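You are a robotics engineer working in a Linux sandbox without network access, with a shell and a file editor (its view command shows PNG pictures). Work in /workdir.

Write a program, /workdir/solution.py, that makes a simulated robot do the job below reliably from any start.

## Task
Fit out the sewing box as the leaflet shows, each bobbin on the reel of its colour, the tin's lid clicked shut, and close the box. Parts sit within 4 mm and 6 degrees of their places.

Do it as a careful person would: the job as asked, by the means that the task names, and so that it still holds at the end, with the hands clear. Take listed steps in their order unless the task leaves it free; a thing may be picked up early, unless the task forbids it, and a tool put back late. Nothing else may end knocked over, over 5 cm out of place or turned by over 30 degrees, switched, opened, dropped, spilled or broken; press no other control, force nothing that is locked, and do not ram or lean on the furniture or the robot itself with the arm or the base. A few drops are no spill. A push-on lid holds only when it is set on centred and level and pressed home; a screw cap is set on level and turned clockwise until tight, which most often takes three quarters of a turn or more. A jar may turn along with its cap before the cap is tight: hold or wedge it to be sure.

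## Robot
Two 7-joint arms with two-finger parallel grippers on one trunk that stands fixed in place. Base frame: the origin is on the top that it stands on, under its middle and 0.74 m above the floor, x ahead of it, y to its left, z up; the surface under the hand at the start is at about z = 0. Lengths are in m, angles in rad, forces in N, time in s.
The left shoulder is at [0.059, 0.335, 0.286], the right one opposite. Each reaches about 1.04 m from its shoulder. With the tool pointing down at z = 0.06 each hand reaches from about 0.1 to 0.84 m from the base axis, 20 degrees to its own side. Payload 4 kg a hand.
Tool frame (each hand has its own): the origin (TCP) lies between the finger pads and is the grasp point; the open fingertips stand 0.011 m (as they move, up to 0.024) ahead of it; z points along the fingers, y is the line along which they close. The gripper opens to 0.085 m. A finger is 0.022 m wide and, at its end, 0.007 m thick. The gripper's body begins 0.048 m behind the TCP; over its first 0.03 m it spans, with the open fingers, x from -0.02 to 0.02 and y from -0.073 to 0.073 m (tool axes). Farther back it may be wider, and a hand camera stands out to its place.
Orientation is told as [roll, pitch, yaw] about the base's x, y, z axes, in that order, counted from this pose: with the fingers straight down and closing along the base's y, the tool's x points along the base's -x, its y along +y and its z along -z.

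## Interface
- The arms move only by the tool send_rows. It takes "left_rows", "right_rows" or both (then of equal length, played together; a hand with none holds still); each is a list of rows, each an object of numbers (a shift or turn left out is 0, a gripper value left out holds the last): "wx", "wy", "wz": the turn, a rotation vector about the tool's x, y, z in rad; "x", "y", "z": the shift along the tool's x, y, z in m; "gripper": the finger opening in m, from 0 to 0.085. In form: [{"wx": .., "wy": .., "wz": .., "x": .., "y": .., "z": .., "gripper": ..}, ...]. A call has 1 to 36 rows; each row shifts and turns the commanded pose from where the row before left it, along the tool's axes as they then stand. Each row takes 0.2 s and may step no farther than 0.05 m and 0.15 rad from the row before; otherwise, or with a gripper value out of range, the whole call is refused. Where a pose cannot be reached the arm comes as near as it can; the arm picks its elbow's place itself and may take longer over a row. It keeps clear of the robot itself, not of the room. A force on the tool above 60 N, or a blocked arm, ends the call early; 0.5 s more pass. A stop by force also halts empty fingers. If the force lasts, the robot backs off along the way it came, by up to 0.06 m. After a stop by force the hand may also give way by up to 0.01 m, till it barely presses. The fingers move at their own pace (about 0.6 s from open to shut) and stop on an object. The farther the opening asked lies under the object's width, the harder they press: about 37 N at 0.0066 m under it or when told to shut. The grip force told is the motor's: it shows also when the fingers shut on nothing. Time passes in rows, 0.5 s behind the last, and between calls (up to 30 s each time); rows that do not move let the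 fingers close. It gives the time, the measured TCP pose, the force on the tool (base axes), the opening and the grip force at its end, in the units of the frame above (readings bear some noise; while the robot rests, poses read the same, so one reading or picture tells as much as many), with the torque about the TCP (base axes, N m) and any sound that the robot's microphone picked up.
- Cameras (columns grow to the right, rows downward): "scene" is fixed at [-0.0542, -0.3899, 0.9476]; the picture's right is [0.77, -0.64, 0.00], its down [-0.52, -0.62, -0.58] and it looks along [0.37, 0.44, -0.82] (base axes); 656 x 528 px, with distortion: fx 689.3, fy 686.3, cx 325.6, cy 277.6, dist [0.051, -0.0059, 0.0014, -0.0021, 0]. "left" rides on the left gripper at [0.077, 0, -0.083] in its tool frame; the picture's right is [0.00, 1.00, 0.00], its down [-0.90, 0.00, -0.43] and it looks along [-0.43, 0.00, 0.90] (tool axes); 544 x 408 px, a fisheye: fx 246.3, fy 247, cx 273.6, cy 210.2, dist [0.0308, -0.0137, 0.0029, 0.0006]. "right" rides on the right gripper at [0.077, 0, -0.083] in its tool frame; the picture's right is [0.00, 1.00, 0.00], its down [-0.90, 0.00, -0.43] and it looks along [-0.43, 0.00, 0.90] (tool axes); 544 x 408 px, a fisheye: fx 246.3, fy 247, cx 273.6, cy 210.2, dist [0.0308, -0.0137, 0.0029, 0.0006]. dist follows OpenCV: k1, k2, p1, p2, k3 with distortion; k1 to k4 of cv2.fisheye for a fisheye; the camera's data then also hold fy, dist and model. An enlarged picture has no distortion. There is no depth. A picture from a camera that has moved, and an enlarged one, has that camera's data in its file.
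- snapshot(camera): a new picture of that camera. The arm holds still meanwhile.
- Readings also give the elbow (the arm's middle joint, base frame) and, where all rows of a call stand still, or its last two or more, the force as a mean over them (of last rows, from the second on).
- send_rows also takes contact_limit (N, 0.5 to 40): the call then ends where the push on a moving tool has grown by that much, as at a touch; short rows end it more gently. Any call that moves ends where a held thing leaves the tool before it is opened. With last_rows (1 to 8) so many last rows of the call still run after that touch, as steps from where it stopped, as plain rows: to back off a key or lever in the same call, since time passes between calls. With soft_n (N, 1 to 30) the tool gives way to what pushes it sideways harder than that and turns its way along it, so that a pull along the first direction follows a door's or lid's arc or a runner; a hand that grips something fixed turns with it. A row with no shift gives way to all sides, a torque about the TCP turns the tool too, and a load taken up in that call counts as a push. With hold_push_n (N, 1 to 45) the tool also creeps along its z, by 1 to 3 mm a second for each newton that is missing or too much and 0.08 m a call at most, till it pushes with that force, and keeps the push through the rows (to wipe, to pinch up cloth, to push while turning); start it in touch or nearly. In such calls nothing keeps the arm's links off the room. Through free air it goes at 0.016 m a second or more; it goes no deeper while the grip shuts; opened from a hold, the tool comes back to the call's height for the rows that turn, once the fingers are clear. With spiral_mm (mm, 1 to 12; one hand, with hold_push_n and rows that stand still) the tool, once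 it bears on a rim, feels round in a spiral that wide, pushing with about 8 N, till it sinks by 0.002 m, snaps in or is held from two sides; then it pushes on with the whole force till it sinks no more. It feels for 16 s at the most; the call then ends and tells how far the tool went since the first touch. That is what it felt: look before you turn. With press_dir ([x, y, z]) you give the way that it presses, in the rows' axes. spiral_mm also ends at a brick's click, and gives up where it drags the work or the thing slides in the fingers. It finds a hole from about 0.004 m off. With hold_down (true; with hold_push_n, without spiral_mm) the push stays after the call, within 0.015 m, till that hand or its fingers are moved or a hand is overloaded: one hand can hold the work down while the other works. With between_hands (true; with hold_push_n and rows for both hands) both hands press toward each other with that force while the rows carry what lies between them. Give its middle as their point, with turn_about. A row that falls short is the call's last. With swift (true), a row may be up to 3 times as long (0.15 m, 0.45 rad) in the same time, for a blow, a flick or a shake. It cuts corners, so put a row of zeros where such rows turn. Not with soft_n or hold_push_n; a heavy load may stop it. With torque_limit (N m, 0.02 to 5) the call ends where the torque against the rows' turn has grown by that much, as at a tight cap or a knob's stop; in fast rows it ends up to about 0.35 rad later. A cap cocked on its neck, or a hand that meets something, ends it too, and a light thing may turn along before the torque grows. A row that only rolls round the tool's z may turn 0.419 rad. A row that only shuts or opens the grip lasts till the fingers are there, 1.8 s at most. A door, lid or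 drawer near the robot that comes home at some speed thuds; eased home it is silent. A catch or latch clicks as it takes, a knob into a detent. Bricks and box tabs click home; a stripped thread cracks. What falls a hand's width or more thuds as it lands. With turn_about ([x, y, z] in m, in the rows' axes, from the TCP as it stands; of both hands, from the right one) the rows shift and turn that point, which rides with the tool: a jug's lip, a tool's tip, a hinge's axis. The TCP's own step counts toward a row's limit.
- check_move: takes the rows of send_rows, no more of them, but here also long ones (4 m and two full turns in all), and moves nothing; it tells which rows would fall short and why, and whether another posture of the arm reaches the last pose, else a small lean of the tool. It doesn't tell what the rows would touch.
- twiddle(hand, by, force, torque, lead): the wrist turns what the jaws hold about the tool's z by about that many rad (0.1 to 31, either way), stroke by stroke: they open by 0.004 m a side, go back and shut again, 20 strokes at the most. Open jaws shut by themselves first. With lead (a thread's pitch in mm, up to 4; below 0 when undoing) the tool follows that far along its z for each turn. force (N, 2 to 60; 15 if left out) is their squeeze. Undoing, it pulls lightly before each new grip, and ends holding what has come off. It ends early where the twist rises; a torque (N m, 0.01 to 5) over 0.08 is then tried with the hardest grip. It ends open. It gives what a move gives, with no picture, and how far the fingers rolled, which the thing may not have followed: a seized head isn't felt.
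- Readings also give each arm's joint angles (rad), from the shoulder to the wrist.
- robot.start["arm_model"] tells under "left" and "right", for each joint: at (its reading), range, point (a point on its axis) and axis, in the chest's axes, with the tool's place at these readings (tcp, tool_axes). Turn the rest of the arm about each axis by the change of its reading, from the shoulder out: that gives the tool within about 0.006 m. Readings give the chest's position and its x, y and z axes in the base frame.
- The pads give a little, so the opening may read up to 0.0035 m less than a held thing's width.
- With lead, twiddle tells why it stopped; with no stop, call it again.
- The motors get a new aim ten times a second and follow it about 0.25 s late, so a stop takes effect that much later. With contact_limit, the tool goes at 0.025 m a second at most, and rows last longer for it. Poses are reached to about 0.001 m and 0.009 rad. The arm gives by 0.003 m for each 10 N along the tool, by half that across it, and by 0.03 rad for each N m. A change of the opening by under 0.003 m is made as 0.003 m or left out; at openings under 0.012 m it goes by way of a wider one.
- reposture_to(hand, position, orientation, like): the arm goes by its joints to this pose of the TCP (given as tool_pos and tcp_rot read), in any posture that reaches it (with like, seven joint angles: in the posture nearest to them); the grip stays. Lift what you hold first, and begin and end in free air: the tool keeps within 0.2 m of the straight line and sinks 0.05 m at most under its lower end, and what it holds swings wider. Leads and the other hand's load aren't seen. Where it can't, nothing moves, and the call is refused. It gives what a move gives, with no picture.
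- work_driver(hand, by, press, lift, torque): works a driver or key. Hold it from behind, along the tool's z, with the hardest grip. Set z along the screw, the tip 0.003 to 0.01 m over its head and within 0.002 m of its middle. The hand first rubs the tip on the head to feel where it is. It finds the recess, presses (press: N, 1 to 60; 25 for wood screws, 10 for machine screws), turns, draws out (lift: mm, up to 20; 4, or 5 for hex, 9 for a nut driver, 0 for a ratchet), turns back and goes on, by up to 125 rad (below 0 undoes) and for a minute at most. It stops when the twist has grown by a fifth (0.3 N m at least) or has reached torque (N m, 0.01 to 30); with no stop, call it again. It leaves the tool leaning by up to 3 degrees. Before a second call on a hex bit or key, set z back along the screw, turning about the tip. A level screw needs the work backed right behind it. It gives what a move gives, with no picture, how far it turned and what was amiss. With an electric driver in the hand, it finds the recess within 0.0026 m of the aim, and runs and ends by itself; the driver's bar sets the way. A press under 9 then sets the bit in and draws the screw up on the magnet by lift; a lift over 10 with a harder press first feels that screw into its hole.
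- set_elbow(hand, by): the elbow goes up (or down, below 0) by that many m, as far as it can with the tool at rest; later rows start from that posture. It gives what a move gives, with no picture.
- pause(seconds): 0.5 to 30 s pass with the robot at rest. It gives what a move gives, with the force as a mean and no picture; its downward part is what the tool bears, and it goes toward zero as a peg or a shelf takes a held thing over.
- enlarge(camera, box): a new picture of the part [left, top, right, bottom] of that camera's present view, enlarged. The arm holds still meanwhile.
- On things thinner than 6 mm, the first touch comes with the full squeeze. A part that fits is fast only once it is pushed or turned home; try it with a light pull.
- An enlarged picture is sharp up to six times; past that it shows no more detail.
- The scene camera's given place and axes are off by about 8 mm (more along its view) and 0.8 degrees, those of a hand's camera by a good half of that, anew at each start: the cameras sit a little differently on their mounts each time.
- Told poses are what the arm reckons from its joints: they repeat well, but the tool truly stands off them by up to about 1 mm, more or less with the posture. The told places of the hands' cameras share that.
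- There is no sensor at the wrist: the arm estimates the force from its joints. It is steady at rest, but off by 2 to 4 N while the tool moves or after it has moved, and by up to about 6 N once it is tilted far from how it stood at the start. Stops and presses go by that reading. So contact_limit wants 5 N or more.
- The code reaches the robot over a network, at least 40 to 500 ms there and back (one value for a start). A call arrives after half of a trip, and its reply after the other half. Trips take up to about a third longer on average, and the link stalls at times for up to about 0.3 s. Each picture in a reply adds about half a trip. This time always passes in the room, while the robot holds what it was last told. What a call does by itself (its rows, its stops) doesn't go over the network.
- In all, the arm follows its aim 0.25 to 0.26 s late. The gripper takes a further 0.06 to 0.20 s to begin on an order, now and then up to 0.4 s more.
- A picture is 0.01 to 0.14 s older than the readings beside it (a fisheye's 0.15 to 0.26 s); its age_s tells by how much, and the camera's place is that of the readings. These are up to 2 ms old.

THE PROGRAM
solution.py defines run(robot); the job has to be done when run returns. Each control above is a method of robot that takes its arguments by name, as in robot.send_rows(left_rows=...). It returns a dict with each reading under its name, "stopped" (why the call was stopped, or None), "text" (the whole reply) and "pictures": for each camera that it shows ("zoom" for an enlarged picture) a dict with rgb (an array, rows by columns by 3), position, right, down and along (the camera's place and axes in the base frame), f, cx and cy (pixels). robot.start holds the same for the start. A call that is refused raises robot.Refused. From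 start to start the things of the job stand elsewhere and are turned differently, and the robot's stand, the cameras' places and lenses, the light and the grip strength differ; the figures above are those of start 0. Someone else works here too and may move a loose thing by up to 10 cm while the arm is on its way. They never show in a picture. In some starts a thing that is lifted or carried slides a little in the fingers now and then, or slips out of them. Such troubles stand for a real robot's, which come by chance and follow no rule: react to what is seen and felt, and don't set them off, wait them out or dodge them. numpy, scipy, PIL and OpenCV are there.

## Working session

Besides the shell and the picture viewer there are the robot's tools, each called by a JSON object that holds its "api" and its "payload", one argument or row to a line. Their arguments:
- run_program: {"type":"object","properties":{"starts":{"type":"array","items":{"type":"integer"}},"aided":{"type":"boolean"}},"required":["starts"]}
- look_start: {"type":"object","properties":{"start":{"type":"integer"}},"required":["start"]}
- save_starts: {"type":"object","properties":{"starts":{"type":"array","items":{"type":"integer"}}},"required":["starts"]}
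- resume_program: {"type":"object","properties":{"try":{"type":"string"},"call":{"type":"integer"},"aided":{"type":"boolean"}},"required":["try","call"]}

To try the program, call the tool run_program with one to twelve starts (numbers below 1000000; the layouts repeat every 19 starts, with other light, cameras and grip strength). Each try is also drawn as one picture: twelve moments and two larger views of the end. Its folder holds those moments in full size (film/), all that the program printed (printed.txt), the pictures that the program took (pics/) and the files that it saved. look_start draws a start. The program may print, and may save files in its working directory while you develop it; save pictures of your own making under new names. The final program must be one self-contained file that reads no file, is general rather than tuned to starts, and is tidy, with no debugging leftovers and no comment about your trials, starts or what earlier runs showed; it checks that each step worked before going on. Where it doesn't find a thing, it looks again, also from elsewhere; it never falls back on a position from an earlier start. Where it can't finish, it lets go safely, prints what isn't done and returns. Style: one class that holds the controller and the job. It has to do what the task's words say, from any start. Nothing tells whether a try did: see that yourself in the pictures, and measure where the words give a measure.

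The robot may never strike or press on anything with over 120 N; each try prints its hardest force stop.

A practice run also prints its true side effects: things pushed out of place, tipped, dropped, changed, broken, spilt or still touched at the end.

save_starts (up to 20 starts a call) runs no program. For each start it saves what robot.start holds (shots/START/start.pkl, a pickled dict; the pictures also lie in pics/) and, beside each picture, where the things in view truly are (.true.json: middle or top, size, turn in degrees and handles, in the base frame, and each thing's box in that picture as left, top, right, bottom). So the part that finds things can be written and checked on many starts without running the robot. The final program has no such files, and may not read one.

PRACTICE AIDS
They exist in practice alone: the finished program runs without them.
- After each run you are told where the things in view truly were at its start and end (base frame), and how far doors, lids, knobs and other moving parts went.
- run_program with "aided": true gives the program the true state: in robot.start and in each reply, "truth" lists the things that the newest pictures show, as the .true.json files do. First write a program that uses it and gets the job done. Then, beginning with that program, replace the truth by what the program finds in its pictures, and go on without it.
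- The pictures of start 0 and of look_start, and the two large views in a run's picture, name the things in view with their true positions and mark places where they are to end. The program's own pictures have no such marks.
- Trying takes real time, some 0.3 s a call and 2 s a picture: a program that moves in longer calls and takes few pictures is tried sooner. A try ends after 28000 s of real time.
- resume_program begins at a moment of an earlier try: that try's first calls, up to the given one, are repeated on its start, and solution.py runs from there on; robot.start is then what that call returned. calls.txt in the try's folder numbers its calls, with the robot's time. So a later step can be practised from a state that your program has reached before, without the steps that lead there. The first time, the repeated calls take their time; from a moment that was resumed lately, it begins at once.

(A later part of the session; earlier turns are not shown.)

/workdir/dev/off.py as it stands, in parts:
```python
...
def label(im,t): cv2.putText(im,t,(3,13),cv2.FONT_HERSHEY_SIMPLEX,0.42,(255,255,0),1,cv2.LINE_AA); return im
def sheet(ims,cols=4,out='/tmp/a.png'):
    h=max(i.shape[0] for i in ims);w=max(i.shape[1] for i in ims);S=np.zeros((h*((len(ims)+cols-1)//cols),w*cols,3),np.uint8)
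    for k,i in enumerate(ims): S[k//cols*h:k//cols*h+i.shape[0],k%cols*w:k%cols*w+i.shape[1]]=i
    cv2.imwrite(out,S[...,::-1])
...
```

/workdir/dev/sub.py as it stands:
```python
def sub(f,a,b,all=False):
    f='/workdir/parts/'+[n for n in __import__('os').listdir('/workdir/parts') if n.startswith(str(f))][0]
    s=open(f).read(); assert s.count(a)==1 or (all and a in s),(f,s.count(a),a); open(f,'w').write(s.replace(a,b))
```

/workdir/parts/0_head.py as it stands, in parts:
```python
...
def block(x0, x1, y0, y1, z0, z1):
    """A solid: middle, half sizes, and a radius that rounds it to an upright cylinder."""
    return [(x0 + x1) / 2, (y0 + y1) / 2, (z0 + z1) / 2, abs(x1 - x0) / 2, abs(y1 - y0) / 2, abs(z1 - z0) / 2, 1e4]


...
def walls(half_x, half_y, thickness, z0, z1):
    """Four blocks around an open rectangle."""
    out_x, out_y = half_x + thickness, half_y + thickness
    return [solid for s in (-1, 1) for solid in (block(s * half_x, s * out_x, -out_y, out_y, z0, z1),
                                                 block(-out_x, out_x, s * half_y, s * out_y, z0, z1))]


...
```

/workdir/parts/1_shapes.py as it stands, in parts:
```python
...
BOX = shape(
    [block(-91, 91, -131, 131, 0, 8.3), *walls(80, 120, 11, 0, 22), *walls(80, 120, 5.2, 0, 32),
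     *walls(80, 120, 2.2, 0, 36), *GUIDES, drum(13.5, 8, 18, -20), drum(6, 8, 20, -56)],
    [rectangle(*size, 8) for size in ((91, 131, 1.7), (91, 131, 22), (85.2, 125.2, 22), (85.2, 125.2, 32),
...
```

View /tmp/a.png

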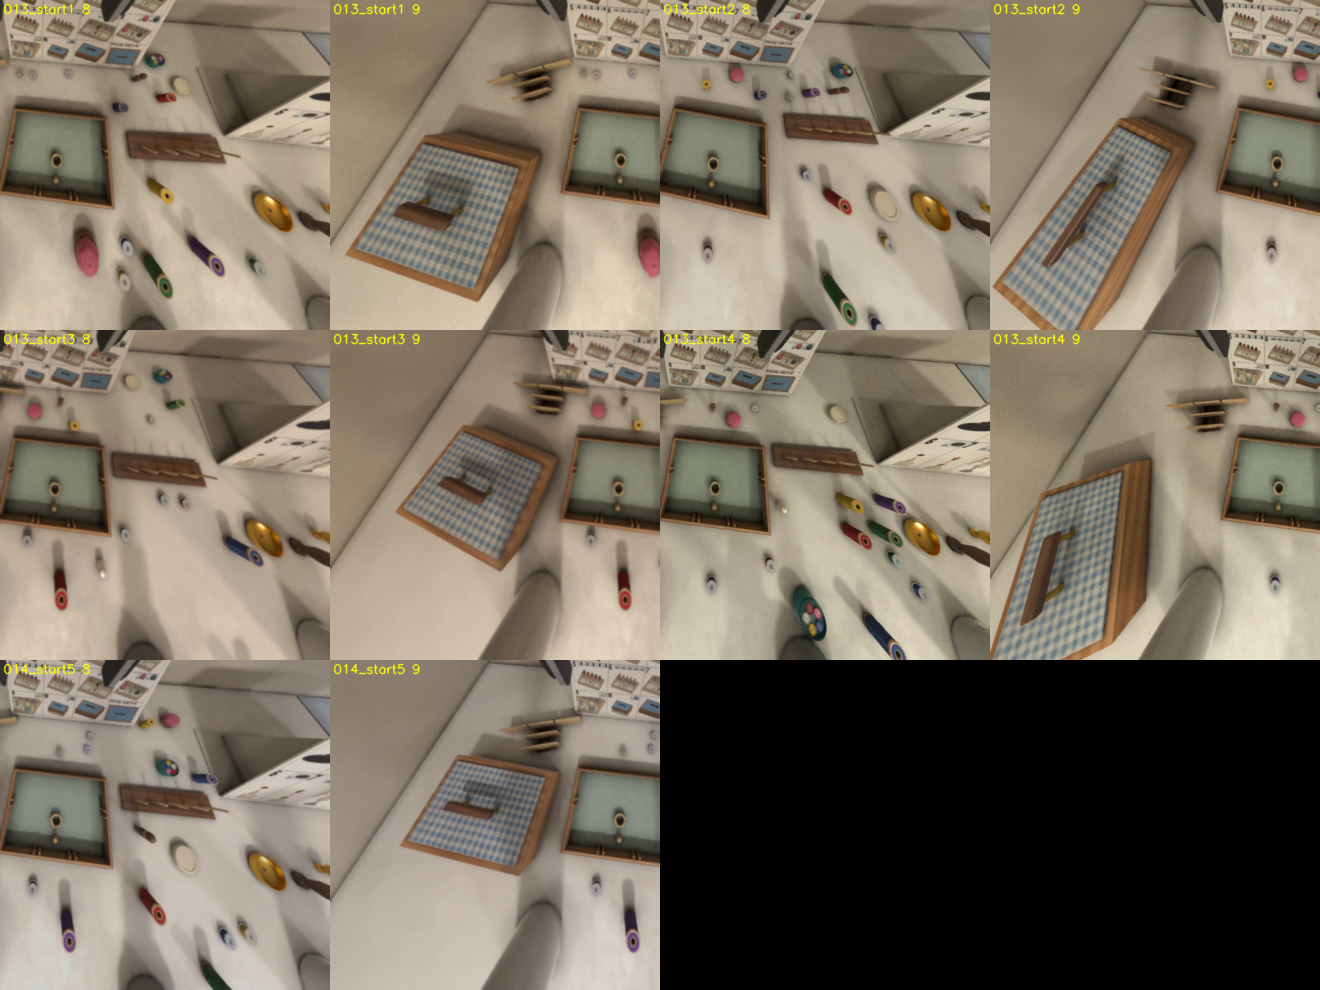

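```bash
cd /workdir && python3 - <<'E'
exec(open('dev/off.py').read())
from PIL import Image
ims=[]
for n in range(19):
    im=np.array(Image.open(f'shots/{n}/pics/000_scene.png').convert('RGB'))
    c=im[40:280,290:560]
    ims.append(label(np.ascontiguousarray(cv2.resize(c,(324,288),interpolation=cv2.INTER_CUBIC)),str(n)))
sheet(ims,5)
E
```

```text
(no output)
```

View /tmp/a.png

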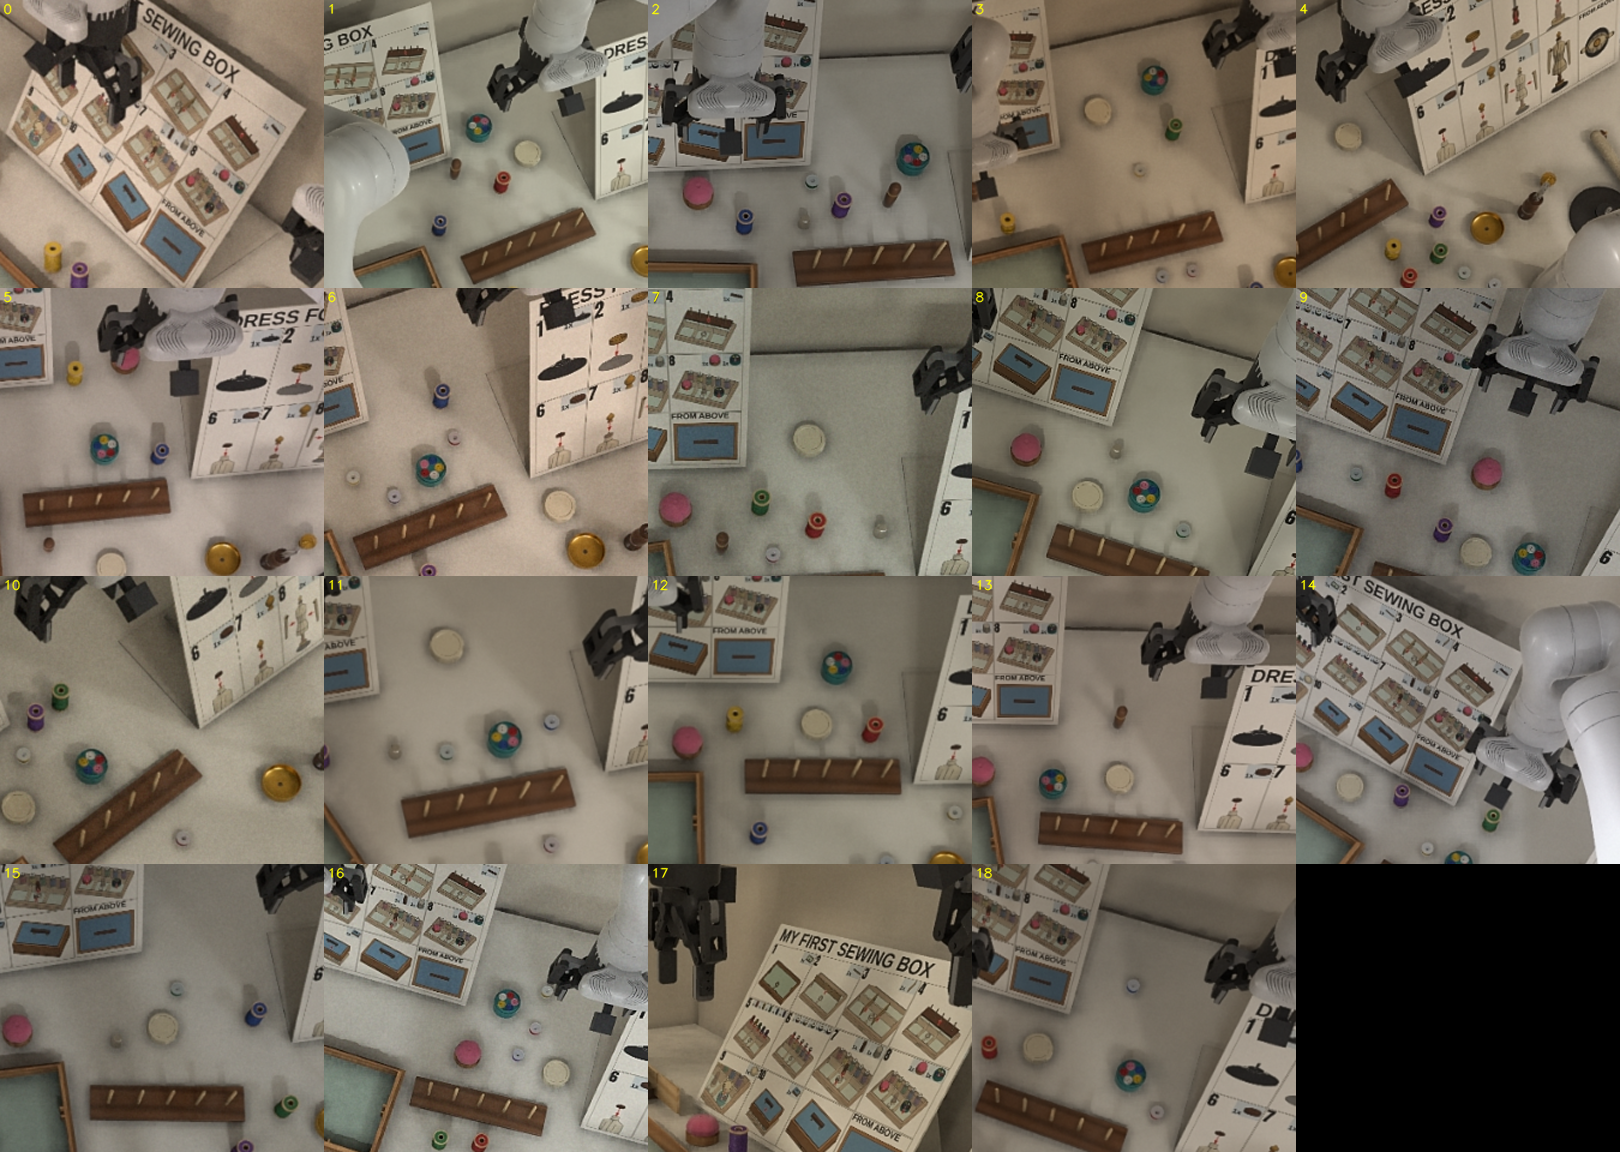

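```bash
cd /workdir && python3 - <<'E'
exec(open('dev/sub.py').read())
sub(1,"[block(-91, 91, -131, 131, 0, 8.3), *walls(80, 120, 11, 0, 22), *walls(80, 120, 5.2, 0, 32),\n     *walls(80, 120, 2.2, 0, 36),","[block(-88, 88, -128, 128, 0, 8.3), *walls(80, 120, 11, 1.7, 22), *walls(80, 120, 5.2, 8, 32),\n     *walls(80, 120, 2.2, 8, 36),")
E
time python3 dev/t24.py
```

```text
('box', 0) 2123 [-0.18 -0.09  0.02] [-0.55 -0.1   0.01] [-0.07 -0.06  0.05]
('box', 1) 846 [-0.63  0.27  0.28] [-1.16  0.21  0.2 ] [-0.38  0.31  0.36]
('box lid', 0) 404 [-0.76  0.28  0.3 ] [-0.93  0.23  0.19] [-0.59  0.32  0.35]
('box lid', 1) 1439 [-0.3  -0.02 -0.06] [-0.55 -0.07 -0.11] [-0.13  0.22  0.18]
('box lid', 2) 53 [-0.75  0.21  0.16] [-1.01  0.07 -0.01] [-0.53  0.28  0.21]
('button tin', 0) 830 [-0.75 -0.37 -0.03] [-0.97 -0.57 -0.06] [-0.54 -0.15 -0.  ]
('button tin', 1) 1305 [-0.66 -0.03 -0.05] [-0.93 -0.32 -0.2 ] [-0.35  0.23  0.03]
('divider', 0) 4603 [-0.57  0.16  0.22] [-0.9   0.13  0.18] [-0.32  0.19  0.26]
('divider', 1) 3043 [-0.33  0.16  0.21] [-0.46  0.14  0.18] [-0.22  0.18  0.24]
('green bobbin', 0) 158 [-0.27 -0.03 -0.01] [-0.41 -0.05 -0.03] [-0.17 -0.01  0.  ]
('green bobbin', 1) 388 [-0.44 -0.06  0.  ] [-0.79 -0.12 -0.02] [-0.26 -0.03  0.07]
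('green bobbin', 2) 51 [-0.33 -0.08 -0.02] [-0.52 -0.12 -0.03] [-0.2  -0.04  0.01]
('green bobbin', 3) 1808 [-0.05 -0.05 -0.05] [-0.14 -0.06 -0.07] [ 0.05 -0.03 -0.04]
('green reel', 0) 43 [-0.52  0.    0.08] [-0.77 -0.03  0.04] [-0.3   0.04  0.14]
('green reel', 1) 981 [-1.14 -0.28  0.3 ] [-1.39 -0.41  0.17] [-0.74 -0.06  0.36]
('green reel', 2) 66 [-0.48  0.01  0.22] [-0.66 -0.02  0.18] [-0.29  0.11  0.28]
('green reel', 3) 992 [-0.48 -0.06  0.25] [-0.7  -0.18  0.15] [-0.23  0.01  0.34]
('needle case', 0) 1084 [-0.69  0.12  0.07] [-0.99  0.06  0.02] [-0.41  0.22  0.15]
('needle case', 1) 472 [-0.67  0.2   0.18] [-0.85  0.12  0.07] [-0.46  0.27  0.29]
('needle case', 2) 1248 [-0.74  0.24  0.15] [-0.88  0.11  0.06] [-0.48  0.28  0.2 ]
('peg rail', 0) 2299 [-0.79  0.27  0.17] [-0.91  0.21  0.11] [-0.67  0.3   0.23]
('peg rail', 1) 186 [-0.5   0.17  0.2 ] [-0.66  0.12  0.15] [-0.29  0.2   0.23]
('pincushion', 0) 517 [-0.77  0.33  0.11] [-1.01  0.23 -0.03] [-0.53  0.44  0.23]
('pincushion', 1) 2326 [-0.32  0.6  -0.25] [-0.48  0.45 -0.28] [-0.21  0.64 -0.16]
('red bobbin', 0) 200 [-0.3   0.05 -0.04] [-0.45  0.03 -0.05] [-0.11  0.09 -0.02]
('red bobbin', 1) 397 [-0.48  0.13 -0.04] [-0.79  0.07 -0.06] [-0.23  0.32 -0.01]
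('red bobbin', 2) 73 [-0.22  0.08 -0.06] [-0.46  0.04 -0.09] [-0.07  0.16 -0.04]
('red bobbin', 3) 2018 [-0.    0.02 -0.07] [-0.09  0.   -0.08] [ 0.09  0.04 -0.06]
('red reel', 0) 20 [-0.31  0.15  0.04] [-0.67  0.08  0.02] [-0.15  0.19  0.06]
('red reel', 1) 921 [-1.16  0.67  0.05] [-1.42  0.3  -0.01] [-0.7   0.9   0.13]
('red reel', 2) 76 [-0.5   0.32  0.17] [-0.74  0.21  0.12] [-0.36  0.39  0.21]
('red reel', 3) 1274 [-0.48  0.45  0.11] [-0.66  0.25  0.06] [-0.23  0.62  0.15]
('thimble', 0) 2059 [-0.26  0.04  0.05] [-0.36  0.03  0.03] [-0.16  0.06  0.06]
('thimble', 1) 830 [-0.18  0.04  0.04] [-0.29  0.02 -0.  ] [0.02 0.05 0.07]
('tin lid', 0) 581 [-0.19  0.03  0.06] [-0.44  0.01  0.03] [-0.01  0.05  0.09]
('tin lid', 1) 1681 [0.06 0.03 0.08] [-0.02  0.02  0.07] [0.13 0.04 0.09]
real	0m9.175s
user	0m9.084s
sys	0m0.273s
```

```bash
cd /workdir && grep -h "===\|placed\|lower\|peg rail \[" runs/014_start2/log.txt | cut -c1-110 | sed -n 1,90p
```

```text
  flat peg rail [0.75] (array([ 0.3608, -0.1227]), np.float64(-88.2))
=== long divider t=107.1 real=180
  lower [-0.2 -0.2  0.4  2.   3.   0.3]
  placed [ 0.1 -0.1  0. ]
=== left short divider t=168.6 real=217
  lower [-0.1 -0.1 17.8  0.   2.  -1.9]
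  lower [-0.9  0.   0.5  0.   2.  -1.9]
  placed [-0.4 -0.3  0. ]
=== right short divider t=212.0 real=256
  lower [ 0.5 -0.  -0.2 -1.  -2.  -1.2]
  placed [-0.5  0.2  0. ]
=== peg rail t=248.6 real=290
  fit#21 peg rail [ 0.4  0.6  0.   0.   0.  -3. ] [0.92] at [ 361.2 -122.     0. ] -88.34
  fit#22 peg rail [-0.2  0.1  0.   0.   0.  -0.5] [0.89] at [ 361.7 -122.     0. ] -88.37
  fit#23 peg rail [ 0.3  0.  -0.3  1.6  3.3] [0.86] at [327.7 186.1 104.3] -93.58
  lower [ 0.2 -0.3  0.2  2.  -2.  -1.5]
  fit#26 peg rail [0.  0.  0.  0.  0.  0.8] [0.91] at [328.8 185.8   7.9] -93.96
  placed [0. 0. 0.]
=== red reel t=281.4 real=315
  fit#31 peg rail [ 0.6 -0.5  0.   0.   0.  -2. ] [0.91] at [328.7 185.5   8.5] -93.96
  lower [-0.   0.3  1.1  2.  -2.  -0.6]
  placed [0.  0.4 0. ]
=== yellow reel t=314.7 real=340
  fit#37 peg rail [-0.2 -0.1  0.   0.   0.   1. ] [0.87] at [328.7 185.1   8.1] -93.9
  lower [ 0.3 -0.1  1.8 -3.   0.   1.1]
  placed [ 0.1 -0.   0. ]
=== green reel t=345.8 real=368
  fit#43 peg rail [  0.3  -0.5   0.    0.    0.  -13.4] [0.65] at [328.9 185.5   8.1] -94.63
  lower [ 0.8 -0.3  1.4 -3.   0.  -3.3]
  placed [ 0.7 -0.2  0. ]
=== blue reel t=383.9 real=400
  fit#49 peg rail [ 0.4  0.4  0.   0.   0.  13.3] [0.72] at [328.4 185.8   7.2] -93.83
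  lower [ 0.5  0.5  2.3 -5.   0.  -0.9]
  placed [0.1 0.9 0. ]
=== purple reel t=414.3 real=425
  fit#55 peg rail [ 1.3 -2.4  0.   0.   0.  -0.5] [0.83] at [329.9 183.2   8.1] -93.93
  lower [-0.3  1.4  1.8 -0.   0.   0.5]
  placed [-0.6  2.1  0. ]
=== red bobbin t=445.7 real=459
  fit#61 peg rail [-0.8  1.3  0.   0.   0.   3.1] [0.7] at [329.6 184.1   8. ] -93.78
  lower [ 0.7  0.6  1.9 -1.  -1.  -4. ]
  placed [0.6 1.8 0. ]
=== yellow bobbin t=472.6 real=484
  fit#67 peg rail [ 0.2 -1.7  0.   0.   0.   0.2] [0.72] at [330.3 181.7   7.9] -93.88
  lower [ 0.2 -0.2 17.9  1.   1.  -0.1]
  lower [ 0.   1.4  1.6  1.  -2.   1.9]
  placed [-0.2  3.   0. ]
=== green bobbin t=513.9 real=522
  fit#73 peg rail [ 0.3  1.9  0.   0.   0.  -0.4] [0.77] at [330.4 184.1   8.5] -93.8
  lower [ 0.2 -0.2  1.   0.   1.   4.5]
  placed [-0.7 -0.5  0. ]
=== blue bobbin t=544.4 real=549
  fit#79 peg rail [-0.1  1.   0.   0.   0.  -6.3] [0.75] at [330.3 185.4   8.1] -94.18
  lower [ 1.1 -0.1  1.8 -2.   4.   3.1]
  placed [0.8 0.9 0. ]
=== purple bobbin t=573.6 real=576
  fit#85 peg rail [ 0.5 -1.   0.   0.   0.   8.3] [0.76] at [330.7 184.1   8.5] -93.67
  lower [ 0.3 -0.4  1.1 -2.   0.   1.5]
  placed [0.  0.4 0. ]
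=== needle case t=599.7 real=603
  lower [ 0.7 -0.1 10.   2.  -2.  -3.2]
  lower [ 0.3 -0.2  8.2  0.   0.  -3.2]
  placed [-0.5 -0.4  0. ]
=== thimble t=649.0 real=657
  lower [-0.2  0.5 -0.4  0.  -2.   2.7]
  placed [-0.1  0.4  0. ]
=== pincushion t=677.9 real=682
=== after slip t=724.4 real=713
=== button tin t=724.4 real=713
  lower [-0.  -0.6  1.1  2.   0.  -3.9]
  placed [ 0.1 -0.4  0. ]
=== tin lid t=770.0 real=747
  lower [ 0.3 -0.5  2.2 -3.  -2.   0.9]
  placed [0.8 0.3 0. ]
=== box lid t=805.1 real=780
```

```bash
cd /workdir && cat dev/mont.py; python3 - <<'E'
import cv2,numpy as np
ims=[cv2.imread(f'/workdir/runs/014_start2/f{n:03d}.jpg')[::-1,::-1] for n in (55,67)]
cv2.imwrite('/tmp/a.png',np.hstack([cv2.resize(i,(760,760)) for i in ims]))
E
```

```text
import sys
from PIL import Image, ImageDraw
def mont(files,out='/tmp/a.png',cols=3,rot=True,size=544):
    rows=(len(files)+cols-1)//cols
    W=Image.new('RGB',(size*cols,size*rows))
    for k,f in enumerate(files):
        im=Image.open(f).convert('RGB')
        if rot: im=im.rotate(180)
        if max(im.size)!=size: im=im.resize((size,im.size[1]*size//im.size[0]))
        ImageDraw.Draw(im).text((3,3),f.split('/')[-1],fill=(255,255,0))
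        W.paste(im,((k%cols)*size,(k//cols)*size))
    W.save(out)
if __name__=='__main__':
    a=sys.argv[1:]; kw={}
    while '=' in a[0]:
        k,v=a.pop(0).split('='); kw[k]=v if k=='out' else int(v)
    mont(a,**kw)
```

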